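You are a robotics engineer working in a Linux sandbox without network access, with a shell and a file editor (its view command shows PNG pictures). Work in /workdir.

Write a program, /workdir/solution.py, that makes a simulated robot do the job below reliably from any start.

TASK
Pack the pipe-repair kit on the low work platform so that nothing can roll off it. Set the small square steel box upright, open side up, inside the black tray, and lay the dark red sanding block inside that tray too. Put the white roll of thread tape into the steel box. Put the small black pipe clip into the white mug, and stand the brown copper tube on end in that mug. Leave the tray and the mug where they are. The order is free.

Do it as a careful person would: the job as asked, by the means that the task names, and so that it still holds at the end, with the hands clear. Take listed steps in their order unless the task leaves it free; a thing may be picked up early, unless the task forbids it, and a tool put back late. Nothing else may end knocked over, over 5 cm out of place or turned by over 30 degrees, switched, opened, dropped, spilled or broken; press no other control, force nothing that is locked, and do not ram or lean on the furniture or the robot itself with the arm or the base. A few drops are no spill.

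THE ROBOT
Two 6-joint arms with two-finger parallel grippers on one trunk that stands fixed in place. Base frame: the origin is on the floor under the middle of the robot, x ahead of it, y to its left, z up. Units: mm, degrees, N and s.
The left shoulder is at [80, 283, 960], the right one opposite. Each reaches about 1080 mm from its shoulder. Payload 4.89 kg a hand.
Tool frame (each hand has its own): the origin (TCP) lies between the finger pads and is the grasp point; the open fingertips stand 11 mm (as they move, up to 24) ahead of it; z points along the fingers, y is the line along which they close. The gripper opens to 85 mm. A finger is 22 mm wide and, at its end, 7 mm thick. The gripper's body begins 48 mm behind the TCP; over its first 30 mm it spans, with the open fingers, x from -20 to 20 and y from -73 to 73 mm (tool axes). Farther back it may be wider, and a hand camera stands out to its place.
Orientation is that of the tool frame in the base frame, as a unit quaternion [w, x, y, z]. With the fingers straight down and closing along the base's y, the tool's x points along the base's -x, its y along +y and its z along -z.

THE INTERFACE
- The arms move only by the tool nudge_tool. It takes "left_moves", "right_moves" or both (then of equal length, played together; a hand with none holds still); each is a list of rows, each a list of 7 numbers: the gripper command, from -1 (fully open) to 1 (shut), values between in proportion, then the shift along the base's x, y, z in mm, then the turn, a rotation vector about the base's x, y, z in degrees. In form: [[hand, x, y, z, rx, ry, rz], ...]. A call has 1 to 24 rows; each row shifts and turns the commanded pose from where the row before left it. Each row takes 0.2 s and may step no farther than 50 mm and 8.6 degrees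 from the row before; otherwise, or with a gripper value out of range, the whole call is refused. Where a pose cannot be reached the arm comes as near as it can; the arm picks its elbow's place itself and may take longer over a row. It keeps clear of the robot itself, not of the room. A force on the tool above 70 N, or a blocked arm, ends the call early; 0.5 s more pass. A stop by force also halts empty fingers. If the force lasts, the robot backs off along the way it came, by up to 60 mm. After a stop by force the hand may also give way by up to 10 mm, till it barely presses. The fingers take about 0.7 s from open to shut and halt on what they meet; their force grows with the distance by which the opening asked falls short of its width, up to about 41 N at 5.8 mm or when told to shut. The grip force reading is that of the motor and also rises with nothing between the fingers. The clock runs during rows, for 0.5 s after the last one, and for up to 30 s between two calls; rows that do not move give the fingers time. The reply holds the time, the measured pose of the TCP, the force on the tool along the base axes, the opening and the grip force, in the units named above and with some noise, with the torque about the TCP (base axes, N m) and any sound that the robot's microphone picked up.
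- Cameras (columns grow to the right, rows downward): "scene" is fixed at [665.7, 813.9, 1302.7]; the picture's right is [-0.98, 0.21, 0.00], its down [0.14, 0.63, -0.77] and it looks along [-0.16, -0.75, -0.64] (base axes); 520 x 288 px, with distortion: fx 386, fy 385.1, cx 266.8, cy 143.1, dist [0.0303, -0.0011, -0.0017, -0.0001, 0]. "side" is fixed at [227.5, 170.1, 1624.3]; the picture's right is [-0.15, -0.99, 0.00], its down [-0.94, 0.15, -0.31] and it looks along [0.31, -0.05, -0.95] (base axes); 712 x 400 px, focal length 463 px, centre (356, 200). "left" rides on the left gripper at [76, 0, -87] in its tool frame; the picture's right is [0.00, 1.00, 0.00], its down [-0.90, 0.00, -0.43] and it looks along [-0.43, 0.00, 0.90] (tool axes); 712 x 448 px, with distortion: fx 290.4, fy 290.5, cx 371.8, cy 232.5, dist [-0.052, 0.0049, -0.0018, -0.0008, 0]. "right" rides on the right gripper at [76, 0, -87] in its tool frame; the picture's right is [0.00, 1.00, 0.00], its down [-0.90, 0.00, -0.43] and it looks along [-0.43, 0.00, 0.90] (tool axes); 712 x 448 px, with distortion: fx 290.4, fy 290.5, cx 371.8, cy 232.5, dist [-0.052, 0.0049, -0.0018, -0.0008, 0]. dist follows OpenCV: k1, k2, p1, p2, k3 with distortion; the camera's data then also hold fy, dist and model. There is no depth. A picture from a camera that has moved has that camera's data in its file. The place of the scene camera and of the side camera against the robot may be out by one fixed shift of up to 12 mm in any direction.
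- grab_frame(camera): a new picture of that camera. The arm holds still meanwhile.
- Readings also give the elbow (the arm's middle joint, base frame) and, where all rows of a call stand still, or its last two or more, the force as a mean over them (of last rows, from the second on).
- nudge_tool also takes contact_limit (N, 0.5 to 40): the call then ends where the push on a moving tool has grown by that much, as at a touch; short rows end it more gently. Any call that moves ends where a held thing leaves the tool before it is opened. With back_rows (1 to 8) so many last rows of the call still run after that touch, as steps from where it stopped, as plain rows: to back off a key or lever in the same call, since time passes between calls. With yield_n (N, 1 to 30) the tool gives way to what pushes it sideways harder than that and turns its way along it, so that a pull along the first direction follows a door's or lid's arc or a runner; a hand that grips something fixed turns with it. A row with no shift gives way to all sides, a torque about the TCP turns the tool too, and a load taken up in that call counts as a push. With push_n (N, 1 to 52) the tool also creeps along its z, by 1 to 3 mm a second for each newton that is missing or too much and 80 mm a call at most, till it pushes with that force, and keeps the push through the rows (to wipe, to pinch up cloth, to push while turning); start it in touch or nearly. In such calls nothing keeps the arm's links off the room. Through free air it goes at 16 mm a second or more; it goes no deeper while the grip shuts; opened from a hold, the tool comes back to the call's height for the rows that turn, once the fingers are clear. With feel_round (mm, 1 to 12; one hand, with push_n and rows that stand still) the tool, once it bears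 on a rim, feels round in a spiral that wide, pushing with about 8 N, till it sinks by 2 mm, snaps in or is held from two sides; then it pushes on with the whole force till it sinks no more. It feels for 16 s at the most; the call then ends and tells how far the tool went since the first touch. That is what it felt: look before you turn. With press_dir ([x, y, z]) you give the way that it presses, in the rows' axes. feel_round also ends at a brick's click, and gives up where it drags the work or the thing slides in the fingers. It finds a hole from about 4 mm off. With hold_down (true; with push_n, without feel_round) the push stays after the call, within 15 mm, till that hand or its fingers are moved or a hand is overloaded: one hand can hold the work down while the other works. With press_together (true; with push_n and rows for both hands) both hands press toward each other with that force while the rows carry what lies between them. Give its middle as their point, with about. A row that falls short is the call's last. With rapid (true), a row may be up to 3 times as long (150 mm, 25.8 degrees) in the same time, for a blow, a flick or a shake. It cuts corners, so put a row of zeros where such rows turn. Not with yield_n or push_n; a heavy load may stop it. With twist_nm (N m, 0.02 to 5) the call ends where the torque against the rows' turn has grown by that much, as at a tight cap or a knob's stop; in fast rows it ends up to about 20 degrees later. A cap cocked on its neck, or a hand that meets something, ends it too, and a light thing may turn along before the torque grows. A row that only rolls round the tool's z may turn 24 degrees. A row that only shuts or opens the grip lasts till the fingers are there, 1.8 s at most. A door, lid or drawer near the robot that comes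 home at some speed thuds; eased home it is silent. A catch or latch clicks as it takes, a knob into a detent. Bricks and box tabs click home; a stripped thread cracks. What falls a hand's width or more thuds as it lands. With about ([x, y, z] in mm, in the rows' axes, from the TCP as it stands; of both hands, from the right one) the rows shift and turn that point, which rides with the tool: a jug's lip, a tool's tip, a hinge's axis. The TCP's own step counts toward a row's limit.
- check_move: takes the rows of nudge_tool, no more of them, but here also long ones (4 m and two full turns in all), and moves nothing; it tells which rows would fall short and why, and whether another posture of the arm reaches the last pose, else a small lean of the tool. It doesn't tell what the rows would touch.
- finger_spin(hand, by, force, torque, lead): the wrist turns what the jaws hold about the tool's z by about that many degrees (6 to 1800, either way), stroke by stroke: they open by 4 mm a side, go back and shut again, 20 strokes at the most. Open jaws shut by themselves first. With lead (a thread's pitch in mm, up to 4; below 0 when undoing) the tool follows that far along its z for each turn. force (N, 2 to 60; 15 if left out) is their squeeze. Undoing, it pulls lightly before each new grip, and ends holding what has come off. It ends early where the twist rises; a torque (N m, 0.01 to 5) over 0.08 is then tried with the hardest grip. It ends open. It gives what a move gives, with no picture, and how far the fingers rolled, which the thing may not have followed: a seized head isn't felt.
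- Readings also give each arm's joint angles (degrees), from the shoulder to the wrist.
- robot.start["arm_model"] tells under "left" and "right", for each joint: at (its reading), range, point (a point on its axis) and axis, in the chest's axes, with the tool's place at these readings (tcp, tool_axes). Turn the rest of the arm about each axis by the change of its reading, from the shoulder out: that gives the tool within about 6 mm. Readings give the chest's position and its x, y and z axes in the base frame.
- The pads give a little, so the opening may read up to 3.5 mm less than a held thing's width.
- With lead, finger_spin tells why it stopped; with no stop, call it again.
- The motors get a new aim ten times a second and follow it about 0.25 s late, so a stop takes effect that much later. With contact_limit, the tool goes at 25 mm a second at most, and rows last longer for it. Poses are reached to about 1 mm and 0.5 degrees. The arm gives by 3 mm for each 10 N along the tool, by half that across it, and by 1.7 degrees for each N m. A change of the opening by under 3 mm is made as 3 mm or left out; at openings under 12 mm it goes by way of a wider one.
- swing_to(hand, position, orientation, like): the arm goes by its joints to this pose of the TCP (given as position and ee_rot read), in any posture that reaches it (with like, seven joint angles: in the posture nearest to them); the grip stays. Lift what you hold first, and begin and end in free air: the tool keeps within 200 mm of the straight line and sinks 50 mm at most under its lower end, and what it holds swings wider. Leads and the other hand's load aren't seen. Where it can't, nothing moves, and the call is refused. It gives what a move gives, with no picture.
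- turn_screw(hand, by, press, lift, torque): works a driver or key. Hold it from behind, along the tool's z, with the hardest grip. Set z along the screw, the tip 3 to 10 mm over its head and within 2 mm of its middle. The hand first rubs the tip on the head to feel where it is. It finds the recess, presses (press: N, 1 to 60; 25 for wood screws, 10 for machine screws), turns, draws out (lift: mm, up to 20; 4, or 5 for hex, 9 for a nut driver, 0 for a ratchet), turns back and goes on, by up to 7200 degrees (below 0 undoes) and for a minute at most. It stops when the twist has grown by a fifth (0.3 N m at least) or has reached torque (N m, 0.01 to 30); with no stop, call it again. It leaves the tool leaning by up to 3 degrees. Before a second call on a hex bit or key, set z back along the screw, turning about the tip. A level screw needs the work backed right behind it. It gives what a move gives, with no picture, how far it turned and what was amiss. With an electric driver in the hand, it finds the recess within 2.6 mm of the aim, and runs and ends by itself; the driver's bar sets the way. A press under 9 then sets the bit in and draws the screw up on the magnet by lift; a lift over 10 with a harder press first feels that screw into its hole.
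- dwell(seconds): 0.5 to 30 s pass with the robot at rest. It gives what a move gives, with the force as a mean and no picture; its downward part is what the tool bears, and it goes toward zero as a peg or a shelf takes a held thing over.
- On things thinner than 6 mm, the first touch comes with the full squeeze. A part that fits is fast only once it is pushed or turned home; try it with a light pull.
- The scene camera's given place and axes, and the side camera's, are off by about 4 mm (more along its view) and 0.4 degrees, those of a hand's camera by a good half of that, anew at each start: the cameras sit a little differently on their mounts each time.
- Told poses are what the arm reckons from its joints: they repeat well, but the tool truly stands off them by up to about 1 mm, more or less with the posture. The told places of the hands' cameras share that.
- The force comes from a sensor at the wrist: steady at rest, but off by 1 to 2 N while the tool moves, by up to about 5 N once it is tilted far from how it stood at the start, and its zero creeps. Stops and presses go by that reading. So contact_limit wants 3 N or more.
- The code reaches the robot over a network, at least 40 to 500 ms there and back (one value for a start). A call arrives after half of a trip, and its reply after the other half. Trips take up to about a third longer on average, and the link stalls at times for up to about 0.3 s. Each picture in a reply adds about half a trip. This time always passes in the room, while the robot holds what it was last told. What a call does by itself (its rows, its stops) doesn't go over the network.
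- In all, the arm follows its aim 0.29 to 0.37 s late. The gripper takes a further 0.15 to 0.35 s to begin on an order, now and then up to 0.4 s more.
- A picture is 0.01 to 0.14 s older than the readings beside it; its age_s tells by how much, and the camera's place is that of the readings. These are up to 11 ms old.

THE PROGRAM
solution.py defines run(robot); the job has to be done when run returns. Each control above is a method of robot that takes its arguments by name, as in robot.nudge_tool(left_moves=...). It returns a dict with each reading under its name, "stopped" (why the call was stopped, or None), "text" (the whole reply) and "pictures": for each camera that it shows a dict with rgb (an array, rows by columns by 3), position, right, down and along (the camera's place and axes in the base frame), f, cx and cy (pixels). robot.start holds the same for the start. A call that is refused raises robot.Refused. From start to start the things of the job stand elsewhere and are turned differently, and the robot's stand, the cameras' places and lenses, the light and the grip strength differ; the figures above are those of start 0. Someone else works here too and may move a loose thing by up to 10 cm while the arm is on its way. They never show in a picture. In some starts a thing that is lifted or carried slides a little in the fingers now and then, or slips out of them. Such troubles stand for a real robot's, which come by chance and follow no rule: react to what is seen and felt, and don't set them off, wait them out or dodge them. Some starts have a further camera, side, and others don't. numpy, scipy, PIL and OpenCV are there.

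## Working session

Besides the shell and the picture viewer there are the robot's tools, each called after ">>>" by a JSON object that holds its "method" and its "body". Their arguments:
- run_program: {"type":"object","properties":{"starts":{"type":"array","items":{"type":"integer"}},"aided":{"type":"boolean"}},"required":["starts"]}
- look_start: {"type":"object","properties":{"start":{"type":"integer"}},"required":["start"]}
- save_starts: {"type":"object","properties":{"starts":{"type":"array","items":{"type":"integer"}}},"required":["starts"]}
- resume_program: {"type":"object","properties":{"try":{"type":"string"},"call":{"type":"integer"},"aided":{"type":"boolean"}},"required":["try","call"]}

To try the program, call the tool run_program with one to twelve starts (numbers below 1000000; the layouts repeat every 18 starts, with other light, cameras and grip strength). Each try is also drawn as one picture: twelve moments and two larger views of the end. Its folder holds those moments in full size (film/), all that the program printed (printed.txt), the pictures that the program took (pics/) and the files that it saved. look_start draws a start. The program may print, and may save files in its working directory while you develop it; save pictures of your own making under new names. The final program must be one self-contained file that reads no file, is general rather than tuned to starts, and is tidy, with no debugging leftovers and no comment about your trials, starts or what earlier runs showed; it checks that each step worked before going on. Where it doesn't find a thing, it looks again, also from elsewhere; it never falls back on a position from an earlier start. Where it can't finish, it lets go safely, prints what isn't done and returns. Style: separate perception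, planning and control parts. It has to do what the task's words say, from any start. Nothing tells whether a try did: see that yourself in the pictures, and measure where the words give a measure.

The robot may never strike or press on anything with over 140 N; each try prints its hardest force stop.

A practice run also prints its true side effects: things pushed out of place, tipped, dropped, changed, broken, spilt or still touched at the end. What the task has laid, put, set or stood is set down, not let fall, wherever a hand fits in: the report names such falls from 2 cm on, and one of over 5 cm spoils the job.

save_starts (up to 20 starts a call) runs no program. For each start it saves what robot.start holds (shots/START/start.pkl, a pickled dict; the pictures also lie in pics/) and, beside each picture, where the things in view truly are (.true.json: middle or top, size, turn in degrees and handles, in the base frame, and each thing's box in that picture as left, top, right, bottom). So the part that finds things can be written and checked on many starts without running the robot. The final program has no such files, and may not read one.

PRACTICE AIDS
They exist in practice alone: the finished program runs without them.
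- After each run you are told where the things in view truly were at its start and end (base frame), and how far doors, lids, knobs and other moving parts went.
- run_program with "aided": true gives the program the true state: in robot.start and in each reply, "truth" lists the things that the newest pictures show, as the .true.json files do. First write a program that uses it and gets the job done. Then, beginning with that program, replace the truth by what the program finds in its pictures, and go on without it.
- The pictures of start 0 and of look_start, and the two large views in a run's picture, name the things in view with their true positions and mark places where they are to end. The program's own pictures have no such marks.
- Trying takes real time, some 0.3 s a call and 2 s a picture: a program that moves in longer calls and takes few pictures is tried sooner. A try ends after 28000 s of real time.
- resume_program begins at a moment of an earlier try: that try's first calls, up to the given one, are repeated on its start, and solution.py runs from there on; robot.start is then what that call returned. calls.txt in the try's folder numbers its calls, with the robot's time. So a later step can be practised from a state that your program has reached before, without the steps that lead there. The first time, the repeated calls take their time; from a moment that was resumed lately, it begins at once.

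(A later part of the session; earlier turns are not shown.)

```bash
cd /workdir; ls; wc -l src/*.py solution.py; cat src/a_base.py; cat src/f_job.py
```

```text
__pycache__
build.sh
buildx.sh
cal.pkl
devlib.py
ed.py
layouts.pkl
loads.pkl
lres0.pkl
lres1.pkl
m0.txt
m1.txt
mock.py
pdev.py
pics
platforms.pkl
runs
shots
show.py
solution.py
src
src_v1
src_v2
start0
stats.pkl
t1.py
t10.py
t11.py
t12.py
t13.py
t14.py
t15.py
t16.py
t17.py
t18.py
t19.py
t2.py
t20.py
t21.py
t22.py
t23.py
t24.py
t25.py
t26.py
t27.py
t28.py
t29.py
t3.py
t30.py
t31.py
t32.py
t33.py
t34.py
t4.py
t5.py
t6.py
t7.py
t8.py
t9.py
util.py
view
   206 src/a_base.py
   589 src/b_perc.py
   164 src/c_arm.py
    61 src/collect.py
   260 src/d_plan.py
   111 src/e_ctl.py
   373 src/f_job.py
     7 src/x_back.py
    14 src/x_chk.py
    26 src/x_drop.py
    18 src/x_lib.py
    28 src/x_probe.py
     6 src/x_res.py
    21 src/x_stroke.py
    16 src/x_stroke2.py
    61 src/z_dev.py
  1695 solution.py
  3656 total
"""Pack the pipe-repair kit: box and block into the tray, tape into the box, clip and tube into the mug.

The parts of this file are geometry, perception, planning, control and the job itself.
Lengths are in mm and angles in degrees. Poses are 4 x 4 matrices in the base frame, and the
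pose of a thing is that of the middle of its body.
"""
import itertools
from collections import Counter, namedtuple

import cv2
import numpy as np
from scipy import ndimage
from scipy.spatial.transform import Rotation

# ======================================================================================
# The kit and the gripper
# ======================================================================================

SIZE = {
    "tray": np.array([200.0, 150.0, 35.0]),
    "mug": np.array([86.0, 86.0, 105.0]),
    "box": np.array([72.0, 72.0, 25.0]),
    "block": np.array([100.0, 65.0, 25.0]),
    "tape": np.array([52.0, 52.0, 16.0]),
    "clip": np.array([28.0, 26.0, 12.0]),
    "tube": np.array([240.0, 27.5, 27.5]),
}
PLATFORM = (725.0, 305.0)
FLOOR = {"tray": 4.0, "box": 3.0, "mug": 6.0, "block": 25.0}     # how high above its foot a thing bears another
WALL = 3.0                                      # of tray and box
TAPE_HOLE = 25.0
MUG_BORE = (29.3, 39.5)                         # inner radius at the floor and at the rim
MUG_HANDLE_REACH = 83.0

DESTINATION = {"box": "tray", "block": "tray", "tape": "box", "clip": "mug", "tube": "mug"}
COMES_AFTER = {"tape": ["box"], "tube": ["clip"]}

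CAMERA = np.array([76.0, 0.0, -87.0])           # a hand camera's place in the tool frame
FULL_GAP = 85.0
PAD_WIDTH, PAD_THICKNESS = 22.0, 8.0


def tip_reach(gap):
    """How far the fingertips stand ahead of the TCP: they swing on links as the jaws shut."""
    def link(opening):
        return np.sqrt(57.5 ** 2 - (opening / 2 - 5.7) ** 2)
    return 11.0 + link(gap) - link(FULL_GAP)


def without(things, name):
    return {other: pose for other, pose in things.items() if other != name}


Load = namedtuple("Load", "name in_tool")       # a held thing and its pose in the tool frame


class Trouble(Exception):
    """A step did not go as planned; the scene has to be looked at afresh."""


# ======================================================================================
# Geometry
# ======================================================================================

UP = np.array([0.0, 0.0, 1.0])
FINGERS_DOWN = np.diag([-1.0, 1.0, -1.0, 1.0])


def unit(v):
    return v / np.maximum(np.linalg.norm(v, axis=-1, keepdims=True), 1e-9)


def shift(x=0.0, y=0.0, z=0.0):
    pose = np.eye(4)
    pose[:3, 3] = x, y, z
    return pose


def turn(x=0.0, y=0.0, z=0.0):
    """The pose turned by this rotation vector."""
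    pose = np.eye(4)
    pose[:3, :3] = Rotation.from_rotvec([x, y, z], degrees=True).as_matrix()
    return pose


def motions(vectors):
    """Poses from rows of shift and rotation vector."""
    poses = np.tile(np.eye(4), (len(vectors), 1, 1))
    poses[:, :3, :3] = Rotation.from_rotvec(vectors[:, 3:], degrees=True).as_matrix()
    poses[:, :3, 3] = vectors[:, :3]
    return poses


def inverse(pose):
    return np.linalg.inv(pose)


def apply(poses, points):
    """Points (n, 3) carried by one pose or by a stack of poses."""
    return points @ np.swapaxes(poses[..., :3, :3], -1, -2) + poses[..., None, :3, 3]


def rotation_between(a, b):
    return Rotation.from_matrix(b[:3, :3] @ a[:3, :3].T).as_rotvec(degrees=True)


def distance(a, b):
    return float(np.linalg.norm(a[:3, 3] - b[:3, 3]))


def heading(vector):
    return float(np.degrees(np.arctan2(vector[1], vector[0])))


def angle_between(a, b):
    return float(np.degrees(np.arccos(np.clip(unit(a) @ unit(b), -1.0, 1.0))))


def level(position, yaw):
    return shift(*position) @ turn(z=yaw)


ON_EDGE = turn(x=90)


def is_on_edge(pose):
    return abs(pose[2, 2]) < 0.5


def half_height(name, pose):
    """How far a thing reaches above and below its middle."""
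    if name == "tube":
        slope = abs(pose[2, 0])
        return (slope * SIZE[name][0] + np.sqrt(max(1 - slope ** 2, 0.0)) * SIZE[name][1]) / 2
    if name in ("tape", "mug"):
        slope = abs(pose[2, 2])
        return (slope * SIZE[name][2] + np.sqrt(max(1 - slope ** 2, 0.0)) * SIZE[name][0]) / 2
    return float(np.abs(pose[2, :3]) @ SIZE[name] / 2)


def top_of(name, pose):
    return pose[2, 3] + half_height(name, pose)


def floor_of(container, pose):
    return pose[2, 3] - SIZE[container][2] / 2 + FLOOR[container]


def bore_radius(height):
    """The mug's inner radius at a height above its floor."""
    return np.interp(height, (0.0, SIZE["mug"][2] - FLOOR["mug"]), MUG_BORE)


def ring(radius, count):
    angles = np.linspace(0, 2 * np.pi, count, endpoint=False)
    return radius * np.stack([np.cos(angles), np.sin(angles), 0 * angles], -1)


def rectangle(half_x, half_y):
    return np.array([(-1, -1, 0), (1, -1, 0), (1, 1, 0), (-1, 1, 0)]) * [half_x, half_y, 0.0]


def corners_of(name):
    return np.array(list(itertools.product((-0.5, 0.5), repeat=3))) * SIZE[name]


def box_distance(points, half):
    beyond = np.abs(points) - half
    return np.linalg.norm(np.maximum(beyond, 0), axis=-1) + np.minimum(beyond.max(-1), 0)


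def cylinder_distance(radial, axial, radius, half_length):
    return box_distance(np.stack([radial, axial], -1), np.array([radius, half_length]))


def surface_distance(name, pose, points):
    """Signed distance from points to a thing. Containers are hollow, and the mug may have its handle anywhere."""
    p = (points - pose[:3, 3]) @ pose[:3, :3]
    half = SIZE[name] / 2
    radial = np.hypot(p[..., 0], p[..., 1])
    if name == "tube":
        return cylinder_distance(np.hypot(p[..., 1], p[..., 2]), p[..., 0], half[1], half[0])
    if name == "tape":
        return cylinder_distance(radial, p[..., 2], half[0], half[2])
    if name == "mug":
        solid = np.minimum(cylinder_distance(radial, p[..., 2], half[0], half[2]),
                           cylinder_distance(radial, p[..., 2] + 4, MUG_HANDLE_REACH, half[2] - 8))
        hollow = bore_radius(p[..., 2] + half[2] - FLOOR["mug"]) - radial
        return np.where(hollow > 0, np.hypot(hollow, np.maximum(p[..., 2] - half[2], 0)), solid)
    if name in ("tray", "box"):
        hollow = box_distance(p[..., :2], half[:2] - WALL)
        return np.maximum(box_distance(p, half), -hollow)
    return box_distance(p, half)


def covers(name, pose, point):
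    """Whether a point lies above, below or in a thing."""
    x, y, z = apply(inverse(pose), np.array([[*point[:2], pose[2, 3]]]))[0]
    if name in ("tape", "mug"):
        return np.hypot(x, y) < SIZE[name][0] / 2
    return box_distance(np.array([x, y, z]), SIZE[name] / 2) < 0


def tube_foot(pose):
    """The middle of the end that the tube's x axis points to."""
    return pose[:3, 3] + pose[:3, 0] * SIZE["tube"][0] / 2
# ======================================================================================
# The job
# ======================================================================================

PARK = {"left": (600, 620, 980), "right": (560, -560, 980)}
LOOKOUTS = {"left": [(720, 300, 960), (620, 150, 960), (480, 300, 960)],
            "right": [(560, -60, 960), (800, -130, 940), (660, -280, 960)]}
OTHER_LOOKOUTS = [(0, 0, 0), (-50, 60, -30), (30, -60, -40)]    # shifts of them all, for looking again
OVERRUN = {"box": 4.0, "block": 4.0, "tape": 0.0, "clip": 0.0, "tube": 10.0}        # how far below a place it is felt for
EARLY_TOUCH = {"box": 6.0, "block": 6.0, "tape": 2.5, "clip": 12.0, "tube": 45.0}   # a touch higher above it is an obstacle
ON_FLOOR = 5.0          # a tube that stops lower than this has not met the clip
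TUBE_LEAN = 8.0         # that makes a wedge of its foot
MOST_STEPS, MOST_SETBACKS, MOST_SEARCHES, MOST_STROKES = 40, 6, 3, 4


class Packer:
    """Looks, chooses the next thing to move, moves it and checks the outcome, till the kit is packed."""

    def __init__(self, robot):
        self.hands = Rig(robot).hands
        self.scene = Scene()
        self.setbacks = Counter()
        self.searches = 0       # surveys in a row that missed something
        self.stale = True       # whether the scene has to be surveyed before going on
        self.checked = False    # whether nothing was moved since the last survey

    # ---- moving about ----

    @property
    def headroom(self):
        """The height above which no loose thing is met, wherever it may have been put."""
        return self.scene.platform.z + SIZE["tube"][2]

    def obstacles(self, hand):
        return self.scene.others(hand.load and hand.load.name)

    def route(self, hand, goal):
        if self.scene.platform is None:
            return [goal]
        return plan_route(hand.arm, hand.pose, goal, hand.gap, self.obstacles(hand), self.headroom, hand.load)

    def can_go(self, hand, goal, *onward):
        path = self.route(hand, goal)
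        return path is not None and hand.reaches([*path, *onward])

    def go(self, hand, goal):
        path = self.route(hand, goal)
        if path is None:
            raise Trouble(f"there is no way for the {hand.side} hand")
        hand.move(path)

    def park(self, hand):
        goal = shift(*PARK[hand.side]) @ FINGERS_DOWN
        if distance(hand.pose, goal) > 20:
            self.go(hand, goal)

    def travel(self, hand, goal):
        """Go somewhere, with the other hand out of the way."""
        for other in self.hands:
            if other is not hand:
                self.park(other)
        self.go(hand, goal)

    # ---- looking ----

    def look(self, hand):
        view = hand.look()
        hand.white = view.balance(self.scene.platform, hand.white)
        return view

    def look_at(self, hand, name, like):
        """Two pictures of a thing from near by."""
        pose = self.scene.things[name]
        target = np.r_[pose[:2, 3], top_of(name, pose)]
        poses = plan_views(hand.arm, name, target, like, self.obstacles(hand), self.headroom, hand.load)
        if poses is None:
            raise Trouble(f"the {hand.side} hand cannot look at the {name}")
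        views = []
        for pose in sorted(poses, key=lambda pose: distance(pose, hand.pose)):
            self.travel(hand, pose)
            views.append(self.look(hand))
        return views

    def inspect(self, hand, name, like):
        """Find a thing anew from near by, following it if it has been moved."""
        for reach in (125.0, 40.0):
            before = self.scene.things[name]
            views = self.look_at(hand, name, like)
            if not self.scene.find(name, views, self.scene.around(name, reach)):
                self.scene.distrust(name)
                raise Trouble(f"the {name} is not where it seemed to be")
            if distance(before, self.scene.things[name]) < 30:
                break
        return views

    def look_into_mug(self, first):
        """Look for the clip in the mug; one hand may not come steeply enough above it to see its floor."""
        for hand in sorted(self.hands, key=lambda hand: hand is not first):
            if self.scene.find_clip_in_mug(self.inspect(hand, "mug", hand.pose)):
                return

    def overlook(self, hand):
        """Pictures of the whole workplace from one hand."""
        views = []
        for position in np.add(LOOKOUTS[hand.side], OTHER_LOOKOUTS[self.searches % len(OTHER_LOOKOUTS)]):
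            self.travel(hand, shift(*position) @ FINGERS_DOWN)
            if hand.command > -1:
                hand.set_gap(FULL_GAP)
            views.append(hand.look())
        if hand.white is None:
            hand.mount = calibrate_mount(views)
            for view in views:
                view.eye += view.tool[:3, :3] @ hand.mount
        return views

    def survey(self):
        """Find everything anew. Only a clip that was seen in the mug is taken to be there still."""
        scene = self.scene
        view_sets = [self.overlook(hand) for hand in self.hands]
        scene.platform = scene.platform or find_platform(view_sets)
        if scene.platform is None:
            self.searches += 1
            raise Trouble("the platform is not in sight")
        for hand, views in zip(self.hands, view_sets):
            for view in views:
                hand.white = view.balance(scene.platform, hand.white)
        views = sum(view_sets, [])
        tube_was_packed = is_packed("tube", scene.things)
        scene.things = {}
        for name in SEARCH_ORDER:
            if name == "tube" and tube_was_packed and "mug" in scene.things:
                scene.find_tube_in_mug(views)
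            if name not in scene.things:
                scene.find(name, views, scene.platform)
        if "mug" in scene.things and "tube" not in scene.things:
            scene.find_tube_in_mug(views)
        if "mug" in scene.things and "clip" not in scene.things:
            self.look_into_mug(self.hands[0])
        missing = [name for name in SEARCH_ORDER if name not in scene.things]
        self.searches = self.searches + 1 if missing else 0
        self.stale, self.checked = 0 < self.searches < MOST_SEARCHES, True
        if missing:
            print("Not in sight:", ", ".join(missing))

    # ---- taking ----

    def approach(self, hand, name, destination, grasp):
        """Come to stand above a thing, making sure at the last moment that it is still there; gives the grasp."""
        scene = self.scene
        for _ in range(4):
            self.inspect(hand, name, scene.things[name] @ grasp.in_thing)
            for grasp in (plan.grasp for plan in plan_transfers([hand], name, destination, scene)):
                tool = scene.things[name] @ grasp.in_thing
                if self.can_go(hand, shift(z=LIFT) @ tool, tool):
                    break
            else:
                raise Trouble(f"the {hand.side} hand cannot take the {name} where it is now")
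            self.travel(hand, shift(z=LIFT) @ tool)
            if scene.track(name, [self.look(hand)]):
                return grasp
        scene.distrust(name)
        raise Trouble(f"the {name} cannot be made out")

    def pick(self, hand, name, grasp):
        tool = self.scene.things[name] @ grasp.in_thing
        above = shift(z=LIFT) @ tool
        hand.set_gap(grasp.opening)
        hand.move([above])
        if hand.feel_to(tool) < 2.5:
            hand.set_gap(0.0)
        if hand.command < 1 or abs(hand.gap - grasp.width) > 4.5:
            self.scene.failed_grasps.append(tool)
            if hand.gap < 10:
                self.scene.distrust(name)
            elif hand.command == 1:
                hand.set_gap(min(hand.gap + 8, FULL_GAP))
            hand.move([above], step=10.0)
            raise Trouble(f"the fingers did not get hold of the {name}")
        if name == "box" and is_packed("tape", self.scene.things):
            del self.scene.things["tape"]
            self.stale = True
        hand.load, hand.taken_at = load_of(name, grasp), tool
        hand.move([above], step=10.0)
        self.look_at_load(hand)

    def look_at_load(self, hand):
        view = self.look(hand)
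        hand.load = measure_load(view)
        return view

    # ---- setting down ----

    def aim(self, hand, destination):
        """The best placement of the held thing that the arm can come to and leave."""
        for placement in plan_placements(hand.arm, hand.load, hand.gap, destination, self.scene, hand.pose)[:20]:
            onward = placement.tool, shift(*placement.away) @ placement.tool
            is_near = hand.is_at(placement.hover, LIFT, 10.0)
            if hand.reaches(onward) if is_near else self.can_go(hand, placement.hover, *onward):
                return placement
        raise Trouble(f"the {hand.side} hand cannot bring the {hand.load.name} to the {destination}")

    def line_up(self, hand, destination):
        """Hold the load over its place, aiming anew whenever it has slid or the container has shifted."""
        placement = self.aim(hand, destination)
        for attempt in range(4):
            self.travel(hand, placement.hover)
            view = self.look_at_load(hand)
            if destination != "platform" and not self.scene.track(destination, [view]) and attempt == 0:
                self.inspect(hand, destination, hand.pose)
            placement = self.aim(hand, destination)
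            if hand.is_at(placement.hover, 15.0, 8.0):
                break
        else:
            raise Trouble(f"the {hand.load.name} cannot be held still over the {destination}")
        if destination != "box":
            hand.move([placement.hover], step=10.0)
            return placement
        hand.move([shift(z=15.0) @ placement.tool], step=10.0)
        self.scene.track(destination, [view, self.look_at_load(hand)], 1.0)
        placement = self.aim(hand, destination)
        hand.move([shift(z=13.0) @ placement.tool], step=10.0)
        return placement

    def lower(self, hand, destination):
        """Lower the held thing into its place, feeling for obstacles; gives the placement and the height left."""
        name = hand.load.name
        for _ in range(3):
            placement = self.line_up(hand, destination)
            beyond, early = OVERRUN[name], EARLY_TOUCH[name]
            height = hand.feel_to(shift(z=-beyond) @ placement.tool, creep=max(early + beyond, 8.0)) - beyond
            note("short", name, height)
            if height < early:
                return placement, height
            hand.move([placement.hover], step=10.0)
        raise Trouble(f"the {name} does not go into its place")

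    def put(self, hand, destination):
        placement, height = self.lower(hand, destination)
        if (hand.load.name, destination) == ("tube", "mug"):
            for tries_left in reversed(range(MOST_STROKES + 1)):
                if height < ON_FLOOR or (self.pass_clip(hand, height) if tries_left else self.stand_on_clip(hand)):
                    break
                hand.move([at_height(hand.pose, placement.hover[2, 3])], step=10.0)
                placement, height = self.lower(hand, destination)
        self.let_go(hand, placement.away)

    def pass_clip(self, hand, height):
        """With the tube's foot on the clip at this height, push the clip aside with the slanted foot and take the tube
        down along the wall opposite; tells whether it came to the floor."""
        mug = self.scene.things["mug"]
        clip = self.scene.things.get("clip", mug)
        push, side = plan_room_in_mug(mug, clip)
        on_floor, above = shift(z=-height) @ hand.pose, height + 7.0
        foot = tube_foot(on_floor @ hand.load.in_tool)

        def moved(aside, up, lean=0.0):
            return shift(*foot + aside * side + up * UP) @ turn(*lean * np.cross(UP, side)) @ shift(*-foot) @ on_floor

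        if np.linalg.norm(push) > 1:
            lean = TUBE_LEAN if hand.reaches([moved(9.0, above, TUBE_LEAN), moved(-9.0, 0.0, TUBE_LEAN)]) else 0.0
            hand.move([moved(0.0, above), moved(9.0, above, lean)], step=8.0)
            hand.feel_to(moved(9.0, height - 6.0, lean), creep=13.0)
            pressing = shift(z=-0.5) @ hand.pose
            hand.move([pressing, shift(*push + 5.0 * unit(push)) @ pressing], step=2.5)
            note("dragged", push, side, lean)
        hand.move([at_height(hand.pose, on_floor[2, 3] + above), moved(11.0, above)], step=8.0)
        hand.feel_to(moved(bore_radius(above) - SIZE["tube"][1] / 2 + 3.0, above))
        hand.feel_to(shift(*-0.06 * above * side - (above + 10.0) * UP) @ hand.pose, creep=above + 10.0, force=5.0)
        left = hand.pose[2, 3] - on_floor[2, 3]
        note("sank to", left, "from", height)
        return left < max(ON_FLOOR, height - 2 * half_height("clip", clip) + 5.0)

    def stand_on_clip(self, hand):
        """Where the tube does not get past the clip, it stands squarely on it."""
        mug = self.scene.things["mug"]
        clip = self.scene.things.get("clip", mug)
        aside = ((clip - mug)[:3, 3] + plan_room_in_mug(mug, clip)[0] / 2) * [1, 1, 0]
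        lifted = shift(z=7.0) @ hand.pose
        hand.move([lifted, shift(*aside) @ lifted], step=5.0)
        hand.feel_to(shift(z=-45.0) @ hand.pose, creep=45.0)
        return True

    def put_back(self, hand):
        """Set the held thing down where it was taken; if there is no way there, on whatever is under the hand."""
        above = shift(z=LIFT) @ hand.taken_at
        if self.can_go(hand, above):
            self.travel(hand, above)
        hand.feel_to(shift(z=self.scene.platform.z - hand.pose[2, 3]) @ hand.pose)
        self.let_go(hand, UP * LIFT)

    def let_go(self, hand, away):
        (name, in_tool), hand.load = hand.load, None
        self.scene.things[name] = hand.pose @ in_tool
        hand.set_gap(min(hand.gap + RELEASE[name], FULL_GAP))
        hand.move([shift(*away) @ hand.pose], step=10.0)
        hand.set_gap(FULL_GAP)

    def confirm(self, hand, name, destination):
        """See that a thing has come to rest where it should."""
        if destination != "mug":
            self.inspect(hand, name, hand.pose)
        elif name == "tube":
            self.scene.find_tube_in_mug([self.look(hand)])
            self.stale = True
        else:
            del self.scene.things[name]
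            self.look_into_mug(hand)
        note("packed", name, is_packed(name, self.scene.things))
        if destination != "platform" and not is_packed(name, self.scene.things):
            raise Trouble(f"the {name} is not seen in the {destination}")

    # ---- the order of work ----

    def transfer(self, plan):
        hand, name, destination = plan.hand, plan.name, plan.destination
        self.checked = False
        if destination != "platform":
            views = self.inspect(hand, destination, plan.placement.tool)
            if name == "tube" and is_packed("clip", self.scene.things):
                self.scene.find_clip_in_mug(views)
        self.pick(hand, name, self.approach(hand, name, destination, plan.grasp))
        self.put(hand, destination)
        self.confirm(hand, name, destination)

    def unpacked(self):
        return [name for name in DESTINATION if not is_packed(name, self.scene.things)]

    def step(self):
        """Do the next thing that is due; tells whether there was one."""
        for hand in self.hands:
            if hand.load:
                self.put_back(hand)
        if self.stale:
            self.survey()
            return True
        names = [name for name in self.unpacked()
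                 if {name, DESTINATION[name]} <= set(self.scene.things) and self.setbacks[name] < MOST_SETBACKS]
        plan = plan_next(self.hands, names, self.scene, self.setbacks)
        if plan is None:
            self.stale = not self.checked
            return self.stale
        note("plan", plan.name, plan.destination, (plan.hand.side, round(plan.cost)))
        self.setbacks[plan.name] += 1
        self.transfer(plan)
        return True

    def finish(self):
        """Set down what is still held, take the hands away and tell how far the job is done."""
        for hand in self.hands:
            try:
                if hand.load:
                    self.put_back(hand)
                self.park(hand)
            except Trouble as trouble:
                print(f"Trouble: {trouble}.")
        for name in self.unpacked():
            print(f"Not done: the {name} is not seen in the {DESTINATION[name]}.")
        if not self.unpacked():
            print("The kit is packed.")

    def work(self):
        for _ in range(MOST_STEPS):
            try:
                if not self.step():
                    break
            except Trouble as trouble:
                print(f"Trouble: {trouble}.")
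                self.stale = True
        self.finish()


def run(robot):
    Packer(robot).work()
```

```bash
cd /workdir; cat build.sh; cat src/b_perc.py
```

```text
#!/bin/sh
cd /workdir/src
if [ "$1" = final ]; then cat a_base.py b_perc.py c_arm.py d_plan.py e_ctl.py f_job.py | grep -v '^ *note(' > ../solution.py
else cat a_base.py b_perc.py c_arm.py d_plan.py e_ctl.py f_job.py z_dev.py > ../solution.py; fi
python -m py_compile ../solution.py
# ======================================================================================
# Perception: pictures
# ======================================================================================

OPPONENTS = np.float32([[1 / 3, 1, 0], [1 / 3, -1, 1], [1 / 3, 0, -1]])    # light, red and yellow from RGB
CONTRAST = np.float32([1, 1.5, 1.5])


def blur(image, sigma):
    return cv2.GaussianBlur(image, (0, 0), sigma)


def ramp(values, low, high):
    return np.clip((values - low) / (high - low), 0, 1)


def slopes(image):
    return cv2.Sobel(image, cv2.CV_32F, 1, 0, scale=1 / 8), cv2.Sobel(image, cv2.CV_32F, 0, 1, scale=1 / 8)


def sample(image, pixels, how=cv2.INTER_LINEAR):
    """The image's values at a two-dimensional array of (column, row) places; zero outside it."""
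    pixels = np.clip(pixels, -9, 9999).astype(np.float32)
    return cv2.remap(image, pixels, None, how)


def thin_edges(tones, faint):
    """Edges one pixel wide, each as the cosine and sine of twice its normal's angle."""
    gx, gy = (np.atleast_3d(g) for g in slopes(tones))
    cos, sin = (gx * gx - gy * gy).sum(-1), 2 * (gx * gy).sum(-1)
    power = np.hypot(cos, sin) + 1e-9
    angle = np.arctan2(sin, cos) / 2
    normal = np.dstack([np.cos(angle), np.sin(angle)])
    places = np.dstack(np.meshgrid(np.arange(power.shape[1]), np.arange(power.shape[0])))
    step = normal / np.abs(normal).max(-1, keepdims=True)
    crest = (power >= sample(power, places + step)) & (power > sample(power, places - step))
    weight = crest * np.linalg.norm(step, axis=-1) / (power + faint ** 2)
    return np.dstack([cos * weight, sin * weight]).astype(np.float32)


def likeness(name, tones):
    """How much each pixel looks like a thing, from its tones against those of the platform."""
    light, red, yellow = np.moveaxis(tones, -1, 0)
    warm = red + yellow
    if name == "block":
        return ramp(red - yellow, 0.15, 0.5)
    if name == "tube":
        return ramp(warm, 0.1, 0.5) * ramp(-light, 0.2, 0.9) * ramp(yellow - red, -0.5, -0.3)
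    if name == "tape":
        return ramp(-yellow, 0.04, 0.17) * ramp(light, -0.7, 0.0)
    if name == "box":
        return ramp(-warm, 0.0, 0.18) * ramp(light, -1.5, -0.9) * ramp(-light, -0.3, 0.1)
    if name == "mug":
        return ramp(-warm, -0.15, 0.1) * ramp(light, -1.2, 0.0)
    if name == "clip":
        return ramp(-light, 0.35, 1.1) * ramp(-warm, -0.32, -0.05)
    return ramp(-light, 0.3, 1.0) * ramp(-warm, -0.4, -0.1)


class View:
    """One picture of a hand's camera, with the parts masked that the hand itself hides."""

    def __init__(self, picture, tool, gap, mount, load=None):
        self.tool, self.gap = tool, gap
        self.axes = np.array([picture["right"], picture["down"], picture["along"]], float)
        self.eye = np.array(picture["position"], float) + tool[:3, :3] @ mount
        self.focal = np.array([picture["f"], picture.get("fy", picture["f"])])
        self.centre = np.array([picture["cx"], picture["cy"]])
        self.distortion = np.array(picture.get("dist", np.zeros(5)), float)
        rgb = blur(picture["rgb"].astype(np.float32), 0.8) + 8
        self.light = rgb.mean(-1)
        self.tones = np.log(rgb) @ OPPONENTS
        self.edges = thin_edges(rgb @ OPPONENTS * CONTRAST, 0.035 * blur(self.light, 2.0))
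        self.white = None
        self.beside_fingers = self._free_of(finger_parts(gap))
        self.beside_load = self.beside_fingers * self._free_of([load_corners(load)] if load else [])
        self.load = load
        self._fields = {}

    def _free_of(self, parts):
        free = np.ones(self.tones.shape[:2], np.uint8)
        for corners in parts:
            pixels = self.project(apply(self.tool, corners))
            pixels = pixels[pixels[:, 0] > -999]
            if len(pixels) > 2:
                cv2.fillConvexPoly(free, cv2.convexHull(pixels.astype(np.int32)), 0)
        return cv2.erode(free, np.ones((9, 9), np.uint8), borderValue=0).astype(np.float32)

    def free(self, name=None):
        """Where the named thing can be seen."""
        return self.beside_fingers if self.load and self.load.name == name else self.beside_load

    def project(self, points):
        """The pixels of points; those far outside the field of view come out at -9999."""
        local = (points - self.eye) @ self.axes.T
        depth = np.maximum(local[..., 2], 1e-3)
        x, y = local[..., 0] / depth, local[..., 1] / depth
        r2 = np.minimum(x * x + y * y, 9.0)
        k1, k2, p1, p2, k3 = self.distortion
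        gain = 1 + r2 * (k1 + r2 * (k2 + r2 * k3))
        bent = np.stack([x * gain + 2 * p1 * x * y + p2 * (r2 + 2 * x * x),
                         y * gain + 2 * p2 * x * y + p1 * (r2 + 2 * y * y)], -1)
        return np.where((r2 < 6.0)[..., None], bent * self.focal + self.centre, -9999.0)

    def balance(self, platform, fallback):
        """Take the lit platform's tones as the measure for all others."""
        pixels = self.project(platform.grid(8.0, -15.0))
        seen = sample(self.tones, pixels)[sample(self.beside_load, pixels) > 0.99]
        self.white = fallback
        if len(seen) > 150 or fallback is None:
            seen = seen if len(seen) > 20 else self.tones[self.beside_load > 0]
            low, high = np.percentile(seen[:, 0], [60, 92])
            self.white = np.median(seen[(seen[:, 0] >= low) & (seen[:, 0] <= high)], axis=0)
        return self.white

    def likeness(self, name):
        if name not in self._fields:
            self._fields[name] = likeness(name, self.tones - self.white).astype(np.float32)
        return self._fields[name]

    def field(self, name, sigma):
        """Edges and slopes of a thing's likeness, blurred, and scaled to one on a clean outline."""
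        if (name, sigma) not in self._fields:
            layers = np.dstack([self.edges, *slopes(self.likeness(name))]) * self.free(name)[..., None]
            self._fields[name, sigma] = blur(layers, sigma) * np.float32(2.5 * sigma)
        return self._fields[name, sigma]


def finger_parts(gap):
    """Corners of convex parts, in the tool frame, that cover the gripper as its camera sees it."""
    tip, inner = tip_reach(gap), gap / 2
    parts = [np.array([(x, y, z) for x in (-20, 22) for y in (-45, 45) for z in (-50, -60)], float)]
    for side in (-1, 1):
        pad = [(x, y, z) for x in (-11, 11) for y in (inner, inner + 8) for z in (tip, tip - 38)]
        link = [(x, y, z) for x in (-14, 15) for y, z in
                ((inner + 3, tip - 38), (inner + 14, tip - 17), (inner + 33, tip - 48), (inner + 2, tip - 55))]
        crank = [(x, y, z) for x in (-14, 20) for y, z in
                 ((inner + 2, tip - 48), (inner + 33, tip - 48), (72, -66), (10, -66))]
        parts += [np.array(part, float) * [1, side, 1] for part in (pad, link, crank)]
    return parts


def load_corners(load):
    """Corners of a box round the thing in the hand, with room for it to have slid."""
    half = SIZE[load.name] / 2 + 4
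    along = np.linspace(-1, 1, 9)
    return apply(load.in_tool, np.array(list(itertools.product(along, (-1, 1), (-1, 1)))) * half)


def calibrate_mount(views):
    """The error of a camera's told place, in the tool frame, from where it shows the open fingertips."""
    inner = views[0].gap / 2
    run = np.linspace(0, 1, 12)[:, None]
    segments = [((-11, inner, -24), (-11, inner, 4), (0, -1, 0)),
                ((-6, inner, 11), (6, inner, 11), (0, -1, 0)),
                ((9.9, inner + 1.5, 9.9), (9.9, inner + 6, 9.9), (1, 0, 0)),
                ((11, inner + 7.5, -2), (11, inner + 7.5, 5), (0, 1, 0))]
    points = np.concatenate([(a + run * np.subtract(b, a)) * [1, side, 1] for a, b, _ in segments for side in (-1, 1)])
    tangents = np.concatenate([np.tile(unit(np.subtract(b, a)) * [1, side, 1], (len(run), 1))
                               for a, b, _ in segments for side in (-1, 1)])
    outward = np.concatenate([np.tile(np.multiply(out, [1, side, 1]), (len(run), 1))
                              for _, _, out in segments for side in (-1, 1)])
    view = views[0]
    normals = image_normals(view, view.tool, points, tangents, outward)
    bright = np.mean([np.exp(v.tones[..., 0]) for v in views], axis=0).astype(np.float32)

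    def score(offsets, sigma):
        field = np.dstack(slopes(blur(np.log(bright), sigma) + blur(bright, sigma) / bright.mean()))
        pixels = view.project(apply(view.tool, points - offsets[:, None, :]))
        return (sample(field, pixels) * normals).sum(-1).mean(-1)

    return search(score, np.full(3, 3.0), (4.0, 1.0))[0]


def search(score, spread, stages, rounds=5, count=240):
    """Maximise score(offsets, stage) round zero by the cross-entropy method, from coarse stages to fine."""
    random = np.random.default_rng(0)
    best, covariance = np.zeros(len(spread)), np.diag(spread ** 2)
    for stage in stages:
        for _ in range(rounds):
            offsets = random.multivariate_normal(best, covariance, count, method="eigh")
            offsets[0] = best
            scores = score(offsets, stage)
            order = np.argsort(-scores)
            best, top = offsets[order[0]], scores[order[0]]
            deviations = offsets[order[:count // 8]] - best
            covariance = 0.8 * deviations.T @ deviations / len(deviations) + 0.05 * covariance
        covariance = covariance + np.diag(spread ** 2) / 50
    return best, float(top)


# ======================================================================================
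# Perception: outlines of the things, and fitting them to pictures
# ======================================================================================

Outline = namedtuple("Outline", "points tangents outward edge_weight border_weight")

ROUNDING = {"tray": 1.0, "mug": 0.5, "box": 0.5, "block": 1.3, "tape": 0.0, "clip": 0.0, "tube": 0.3}
CLIP_SHAPE = [(-13, -12.5), (13, -12.5), (12, 12), (10, 12), (10, -7.5), (-10, -7.5), (-10, 12), (-12, 12)]


def footprint(name):
    """The corners, anticlockwise, of the loops that bound a thing seen from above; holes run clockwise."""
    half = SIZE[name] / 2 - ROUNDING[name]
    if name == "clip":
        return [np.c_[CLIP_SHAPE, np.zeros(len(CLIP_SHAPE))]]
    if name == "tape":
        return [ring(half[0], 40), ring(TAPE_HOLE / 2, 20)[::-1]]
    if name == "mug":
        return [ring(half[0], 60)]
    return [rectangle(*half[:2])]


def loop_points(corners, spacing):
    """Points, tangents and outward normals along a closed loop."""
    points, tangents = [], []
    for a, b in zip(corners, np.roll(corners, -1, axis=0)):
        count = max(int(round(np.linalg.norm(b - a) / spacing)), 1)
        points += [a + (b - a) * (i + 0.5) / count for i in range(count)]
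        tangents += [unit(b - a)] * count
    return np.array(points), np.array(tangents), np.cross(tangents, UP)


def outline(name, pose, eye):
    """The edges of a thing, in its own frame, that are seen from the eye, and which of them border it."""
    eye = apply(inverse(pose), eye[None])[0]
    half = SIZE[name] / 2 - ROUNDING[name]
    if name == "tube":
        points, tangents, walls = (np.roll(v, 1, axis=1) for v in loop_points(ring(half[1], 24), 99.0))
        axis, reach = np.array([1.0, 0.0, 0.0]), half[0]
    elif name == "clip" and is_on_edge(pose):       # from above it is then a plain block
        points, tangents, walls = (v @ ON_EDGE[:3, :3] for v in loop_points(rectangle(half[1], half[2]), 2.0))
        axis, reach = ON_EDGE[2, :3], half[1]
    else:
        spacing = max(2.0, half[0] / 12)
        points, tangents, walls = map(np.concatenate, zip(*(loop_points(c, spacing) for c in footprint(name))))
        axis, reach = UP, half[2]
    parts = []
    for end in (1, -1):
        at = points + end * reach * axis
        cap_seen = end * (eye @ axis) > reach
        wall_seen = ((eye - at) * walls).sum(-1) > 0
        keep = wall_seen | cap_seen
        if name == "mug":
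            keep &= end > 0
        if name == "tape" and not cap_seen:
            keep &= (points * walls).sum(-1) > 0
        border = wall_seen != cap_seen
        outward = walls + end * axis
        parts.append((at[keep], tangents[keep], outward[keep], np.full(keep.sum(), 1.0 if cap_seen else 0.7), border[keep] * 1.0))
    if name == "tube":
        lateral = eye * [0, 1, 1]
        towards = min(half[1] / np.linalg.norm(lateral), 0.99)
        for side in (1, -1):
            normal = towards * unit(lateral) + side * np.sqrt(1 - towards ** 2) * np.cross(axis, unit(lateral))
            at = np.linspace(-0.97, 0.97, 30)[:, None] * reach * axis + half[1] * normal
            weight = np.full(30, 0.5)    # the sides tell nothing of where the tube ends
            parts.append((at, np.tile(axis, (30, 1)), np.tile(normal, (30, 1)), weight, weight))
    return Outline(*map(np.concatenate, zip(*parts)))


def image_normals(view, pose, points, tangents, outward):
    """The outward normals of edges as they lie in a picture."""
    here = view.project(apply(pose, points))
    along = unit(view.project(apply(pose, points + 0.5 * tangents)) - here)
    normals = along[:, ::-1] * [1, -1]
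    away = view.project(apply(pose, points + 0.5 * outward)) - here
    return normals * np.where((normals * away).sum(-1) < 0, -1, 1)[:, None]


Match = namedtuple("Match", "pose score fill seen")
INSET = {"block": 4.0, "tube": 4.0, "tape": 3.0, "box": 6.0, "mug": 2.0, "tray": 5.0, "clip": 1.0}
COLOUR_WEIGHT = {"block": 1.5, "tube": 1.0, "tape": 0.7, "box": 0.5, "mug": 0.0, "tray": 0.7, "clip": 2.0}


class Matcher:
    """Scores poses of a thing, all near one pose, by how well its outline lies on a picture's edges."""

    def __init__(self, name, pose, view, softness, hidden_by=None, colour=True):
        shape = outline(name, pose, view.eye)
        places = apply(pose, shape.points)
        seen = sample(view.free(name), view.project(places)[None])[0] > 0.99
        for other, other_pose in (hidden_by or {}).items():
            seen &= ~hidden(places, view.eye, other, other_pose)
        nx, ny = image_normals(view, pose, shape.points, shape.tangents, shape.outward)[seen].T
        edge, border = shape.edge_weight[seen], shape.border_weight[seen] * COLOUR_WEIGHT[name] * colour
        self.weights = np.stack([edge * (nx * nx - ny * ny), edge * 2 * nx * ny, -border * nx, -border * ny], -1)
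        self.total = edge.sum() + border.sum()
        self.view, self.points, self.seen = view, shape.points[seen], seen.mean()
        self.name, self.inner = name, (shape.points - INSET[name] * shape.outward)[seen]
        scale = view.focal[0] / np.linalg.norm(pose[:3, 3] - view.eye)
        self.field = view.field(name, float(np.clip(np.round(softness * scale * 2) / 2, 1.0, 12.0)))
< truncated lines 298-308 >
...likeness(self.name), self.view.project(apply(pose, self.inner))[None]).sum()


def hidden(points, eye, name, pose):
    """Which points lie behind a thing, seen from the eye."""
    ray = points[:, None] + np.linspace(3, 170, 24)[:, None] * unit(eye - points)[:, None]
    return (surface_distance(name, pose, ray) < 0.5).any(1)


def fit(name, pose, views, spread, axes=np.eye(4), hidden_by=None):
    """Refine a pose. Spread gives the doubt in shift and turn along the given axes; zero holds one fixed."""
    spread = np.array(spread, float)
    pivot = shift(*pose[:3, 3] - axes[:3, 3]) @ axes
    local = inverse(pivot) @ pose
    matchers = {}

    def score(offsets, softness):
        poses = pivot @ motions(offsets) @ local
        if softness not in matchers:
            matchers[softness] = [Matcher(name, poses[0], view, softness, hidden_by) for view in views]
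        quality = sum(m(poses) for m in matchers[softness]) / max(sum(m.total for m in matchers[softness]), 1.0)
        return quality - 0.01 * ((offsets / np.maximum(spread, 1e-3)) ** 2).sum(-1)

    stages = [s for s in (6.0, 3.0) if s < spread[:3].max() * 0.8] + [1.5, 0.7]
    offset, best = search(score, spread, stages, rounds=4, count=160)
    pose, last = (pivot @ motions(offset[None]) @ local)[0], matchers[stages[-1]]
    fill = sum(m.fill(pose) for m in last) / max(sum(len(m.points) for m in last), 1)
    return Match(pose, best, float(fill), max(m.seen for m in last))


# ======================================================================================
# Perception: the platform, and searching it for things
# ======================================================================================

class Patch:
    """A level rectangle in the room."""

    def __init__(self, pose, length, width):
        self.pose, self.half = pose, np.array([length, width]) / 2

    @property
    def z(self):
        return float(self.pose[2, 3])

    def grid(self, cell, margin=0.0, above=0.0):
        x, y = np.meshgrid(*(np.arange(-h - margin, h + margin, cell) for h in self.half))
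        return apply(self.pose, np.dstack([x, y, np.full_like(x, above)]))

    def inset(self, points):
        """How far inside its edge points lie."""
        return -box_distance(apply(inverse(self.pose), np.atleast_2d(points))[:, :2], self.half)


def agreement(view_sets, points, cell):
    """How alike the textures are where one camera's pictures show these points: high where a surface is there."""
    total, pairs = 0.0, 0.0
    for views in view_sets:
        textures = []
        for view in views:
            pixels = view.project(points)
            light = sample(blur(view.tones[..., 0], cell / 3.5), pixels)
            free = cv2.erode(sample(view.free(), pixels), np.ones((5, 5), np.uint8))
            texture = (light - blur(light, 2.0)) * free
            textures.append((texture / np.sqrt(blur(texture ** 2, 3.0) + 0.03 ** 2), free))
        for (a, a_free), (b, b_free) in itertools.combinations(textures, 2):
            total, pairs = total + blur(a * b, 3.0), pairs + a_free * b_free
    return ramp(total / np.maximum(pairs, 1.0), 0.25, 0.6), np.minimum(pairs, 1.0)


def find_platform(view_sets):
    """The work platform: the level rectangle in front of the robot on which the pictures agree."""
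    room = Patch(level((680, 0, 0), 0), 1000, 1400)

    def area(z, cell):
        return agreement(view_sets, room.grid(cell, above=z), cell)[0].sum()

    z = max(np.arange(380, 760, 6.0), key=lambda z: area(z, 6.0))
    z = max(np.arange(z - 6, z + 6.1, 1.0), key=lambda z: area(z, 4.0))
    cell = 5.0
    points = room.grid(cell, above=z)
    flat, covered = agreement(view_sets, points, cell)
    votes = ((flat - 0.25) * covered).astype(np.float32)
    window = Patch(np.eye(4), 160 * cell, 160 * cell).grid(cell, cell / 2)

    def best_place(yaw):
        inside = Patch(turn(z=yaw), *PLATFORM).inset(window.reshape(-1, 3)).reshape(window.shape[:2]) > 0
        scores = cv2.filter2D(votes, -1, (inside / inside.sum()).astype(np.float32), borderType=cv2.BORDER_CONSTANT)
        return scores.max(), yaw, points[np.unravel_index(scores.argmax(), scores.shape)]

    score, yaw, centre = max((best_place(yaw) for yaw in range(0, 180, 2)), key=lambda found: found[0])
    return Patch(level(centre, yaw), *PLATFORM) if score > 0.05 else None


def templates(name, yaw, cell):
    """Kernels for a thing seen from above: its colour against its surroundings, and its top edges."""
    half = SIZE[name] / 2
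    radius = int((np.hypot(*half[:2]) + 14) / cell)
    loops = footprint(name)
    inside = np.zeros((2 * radius + 1,) * 2, np.uint8)
    corners = [apply(turn(z=yaw), loop) for loop in loops]
    cv2.fillPoly(inside, [np.round((c[:, :2] / cell + radius) * 16).astype(np.int32) for c in corners], 1, shift=4)
    if name == "clip":
        inside = cv2.dilate(inside, np.ones((3, 3), np.uint8))
    away = ndimage.distance_transform_edt(1 - inside) * cell
    around = (away > 3) & (away < 12)
    colour = inside / inside.sum() - around / around.sum()
    edges = np.zeros(inside.shape + (2,))
    points, _, normals = map(np.concatenate, zip(*(loop_points(c, cell / 2) for c in corners)))
    columns, rows = np.round(points[:, :2] / cell + radius).astype(int).T
    nx, ny = normals[:, 0], normals[:, 1]
    np.add.at(edges, (rows, columns), np.stack([nx * nx - ny * ny, 2 * nx * ny], -1) / len(points))
    return np.dstack([colour * COLOUR_WEIGHT[name], edges]).astype(np.float32)


YAW_STEPS = {"tray": range(0, 180, 5), "block": range(0, 180, 10), "box": range(0, 90, 6),
             "tube": range(0, 180, 3), "clip": range(0, 360, 20), "tape": [0], "mug": [0]}


def candidates(name, views, area, count):
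    """The likeliest poses of a thing that lies on this level patch, best first."""
    cell = 1.5 if name in ("clip", "tape") else 2.0
    height = SIZE[name][2]
    points = area.grid(cell, SIZE[name][0] / 2 + 10, height / 2 if name in ("tube", "clip") else height)
    layers, cover = 0.0, 0.0
    for view in views:
        pixels = view.project(points)
        sight = unit(view.eye - points)[..., 2]
        weight = (cv2.erode(sample(view.free(), pixels), np.ones((3, 3), np.uint8)) * sight ** 4).astype(np.float32)
        edges = thin_edges(sample(view.tones, pixels) * CONTRAST, 0.05)
        layers = layers + np.dstack([sample(view.likeness(name), pixels), blur(edges, 1.2) * 3]) * weight[..., None]
        cover = cover + weight
    layers = (layers / (cover[..., None] + 0.02)).astype(np.float32)
    maps = np.array([sum(cv2.filter2D(layers[..., i], -1, kernel[..., i], borderType=cv2.BORDER_CONSTANT) for i in range(3))
                     for kernel in (templates(name, yaw, cell) for yaw in YAW_STEPS[name])])
    best = maps.max(0)
    best[area.inset(points.reshape(-1, 3)).reshape(best.shape) < 0] = -9
    found = []
    for _ in range(count):
        row, column = np.unravel_index(best.argmax(), best.shape)
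        yaw = YAW_STEPS[name][maps[:, row, column].argmax()] + heading(area.pose[:3, 0])
        found.append((level((*points[row, column, :2], area.z + height / 2), yaw), float(best[row, column])))
        cv2.circle(best, (int(column), int(row)), int(max(SIZE[name][1] / 2, 20) / cell), -9, -1)
    return found


# ======================================================================================
# Perception: what is known of the scene
# ======================================================================================

SEARCH_ORDER = ("mug", "tray", "block", "box", "tape", "tube", "clip")
SEEN_ON = {"block": ["tray"], "box": ["tray", "block"], "tape": ["tray", "block", "box"],
           "tube": ["tray", "block", "box"], "clip": ["block"]}
LEAST_LOOK = {"tray": 0.6, "mug": 0.5, "box": 0.6, "block": 1.2, "tape": 0.75, "clip": 0.9, "tube": 0.9}
LEAST_SCORE = {"tray": 0.33, "mug": 0.45, "box": 0.33, "block": 0.3, "tape": 0.35, "clip": 0.14, "tube": 0.27}
LEAST_SCORE_IN_MUG = 0.29
LEAST_FILL = {"tray": 0.4, "mug": 0.2, "box": 0.25, "block": 0.6, "tape": 0.4, "clip": 0.2, "tube": 0.15}
LEAST_SLIDE = {"tube": 8.0, "clip": 4.5}        # what one picture can tell from its own error
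LOOKS_ALIKE = {"clip": (0, 90, 180, 270)}       # turns that only a close fit tells apart
YAW_DOUBT = {"tray": 1.5, "mug": 0.0, "box": 4.0, "block": 4.0, "tape": 0.0, "clip": 10.0, "tube": 1.5}


def clip_postures(point, ground, yaw_step):
    """The poses in which the clip may rest at a point: flat or on edge."""
    flat = [level((*point, ground + SIZE["clip"][2] / 2), yaw) for yaw in range(0, 360, yaw_step)]
    return flat + [level((*point, ground + SIZE["clip"][1] / 2), yaw) @ ON_EDGE for yaw in range(0, 180, yaw_step)]


def convincing(name, match):
    return match.seen > 0.2 and match.score > LEAST_SCORE[name] and match.fill > LEAST_FILL[name]


class Scene:
    """The platform and the poses of the things, as last seen."""

    def __init__(self):
        self.platform = None
        self.things = {}
        self.clip_in_mug = None    # once the clip was seen in there: its pose, counted from the mug's middle
        self.empty_spots = []      # (name, pose) where a thing seemed to be and was not
        self.failed_grasps = []    # tool poses that did not get hold of anything

    def others(self, name):
        return without(self.things, name)

    def around(self, name, reach):
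        """The patch of platform round a thing."""
        return Patch(level((*self.things[name][:2, 3], self.platform.z), 0), 2 * reach, 2 * reach)

    def support(self, name, point):
        """The height of what a thing would lie on at this point, or None where something else is seen there."""
        under = [other for other in SEARCH_ORDER[:SEARCH_ORDER.index(name)]
                 if other in self.things and covers(other, self.things[other], point)]
        if self.platform.inset(point)[0] < -25 or not set(under) <= set(SEEN_ON.get(name, [])):
            return None
        return max((floor_of(other, self.things[other]) for other in under), default=self.platform.z)

    def distrust(self, name):
        self.empty_spots.append((name, self.things[name]))

    def find(self, name, views, area):
        """Search an area for a thing and note its pose; tells whether it is there."""
        def credit(candidate):
            pose, look = candidate
            return look - 0.25 * sum(other == name and distance(pose, spot) < 20 for other, spot in self.empty_spots)

        for pose, look in sorted(candidates(name, views, area, 6), key=credit, reverse=True):
            height = self.support(name, pose[:3, 3])
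            if height is not None and credit((pose, look)) > LEAST_LOOK[name]:
                pose[2, 3] = height + SIZE[name][2] / 2
                match = max((fit(name, pose @ turn(z=yaw), views, (3, 3, 3, 0, 0, YAW_DOUBT[name]), hidden_by=self.others(name))
                             for yaw in LOOKS_ALIKE.get(name, [0])), key=lambda match: match.score)
                note("look", name, look)
                if convincing(name, match):
                    self.things[name] = match.pose
                    if name == "mug" and self.clip_in_mug is not None:
                        self.things["clip"] = shift(*match.pose[:3, 3]) @ self.clip_in_mug
                    return True
        return False

    def track(self, name, views, z_doubt=0.0):
        """Tell whether a thing is still about where it was, and refine the pose of one that is seen from near by."""
        pose = self.things[name]
        doubt = (0 if name == "tube" else 3, 3, z_doubt, 0, 0, YAW_DOUBT[name] / 2)
        match = fit(name, pose, views, doubt, axes=pose, hidden_by=self.others(name))
        if not convincing(name, match) or distance(match.pose, pose) > 9:
            return False
        if name not in ("mug", "tray"):
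            self.things[name] = match.pose
        return True

    def find_clip_in_mug(self, views):
        """Look for the clip's edges on the mug's dark floor."""
        mug = self.things["mug"]
        steps = np.arange(-22.5, 22.6, 1.5)
        shifts = np.array([shift(x, y) for x in steps for y in steps])
        found = []
        for middle in clip_postures(mug[:2, 3], floor_of("mug", mug), 8):
            poses = shifts @ middle
            reach = np.linalg.norm(apply(poses, corners_of("clip"))[..., :2] - mug[:2, 3], axis=-1).max(1)
            poses = poses[reach < MUG_BORE[0] + 2.5]
            matchers = [Matcher("clip", middle, view, 0.7, colour=False) for view in views]
            scores = sum(m(poses) for m in matchers) / max(sum(m.total for m in matchers), 1.0)
            found.append((scores.max(), poses[scores.argmax()]))
        score, pose = max(found, key=lambda pair: pair[0])
        note("clip in mug", float(score), (pose - mug)[:2, 3], heading(pose[:3, 0]), "on edge" * int(is_on_edge(pose)))
        if score > LEAST_SCORE_IN_MUG:
            self.things["clip"], self.clip_in_mug = pose, shift(*-mug[:3, 3]) @ pose
        return score > LEAST_SCORE_IN_MUG

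    def find_tube_in_mug(self, views):
        """Look for the tube in the mug: upright near its wall, or leaning on the rim."""
        mug = self.things["mug"]
        floor = np.r_[mug[:2, 3], floor_of("mug", mug)]
        stances = ((0, 0, 0), (8, 12, 0), (15, 0, 0), (15, 0, 7), (0, 0, 15), (-15, 0, 23), (0, 22, 23))
        starts = [level(floor, yaw) @ shift(aside, 0, above) @ turn(y=lean) @ shift(z=SIZE["tube"][0] / 2) @ turn(y=90)
                  for aside, above, lean in stances for yaw in range(0, 360, 15)]

        def promise(pose):
            matchers = [Matcher("tube", pose, view, 3.0, self.others("tube")) for view in views]
            return sum(m(pose[None])[0] for m in matchers)

        matches = [fit("tube", pose, views, (4, 4, 4, 2, 2, 0), hidden_by=self.others("tube"))
                   for pose in sorted(starts, key=promise)[-3:]]
        best = max(matches, key=lambda match: match.score)
        if convincing("tube", best):
            self.things["tube"] = best.pose
        return convincing("tube", best)


def measure_load(view):
    """How the held thing sits now: between the pads it may have slid down, or turned a little in their plane."""
    name, in_tool = view.load
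    before = view.tool @ in_tool

    def slide(match):
        return np.linalg.norm(apply(match.pose - before, corners_of(name)), axis=-1).max()

    spread = (2, 0.3, 2, 0.3, 3 if name == "tube" else 1.2, 0.3)
    matches = [fit(name, shift(z=-sunk) @ before, [view], spread, axes=view.tool)
               for sunk in np.arange(0, SIZE[name][2] - 9, 5)]
    best = max(matches, key=lambda match: match.score - 0.008 * slide(match))
    note("load", name, [round(m.score, 2) for m in matches], "slid", float(slide(best)))
    if best.seen > 0.2 and best.score > LEAST_SCORE[name] and slide(best) > LEAST_SLIDE.get(name, 0.0):
        return Load(name, inverse(view.tool) @ best.pose)
    return view.load
```

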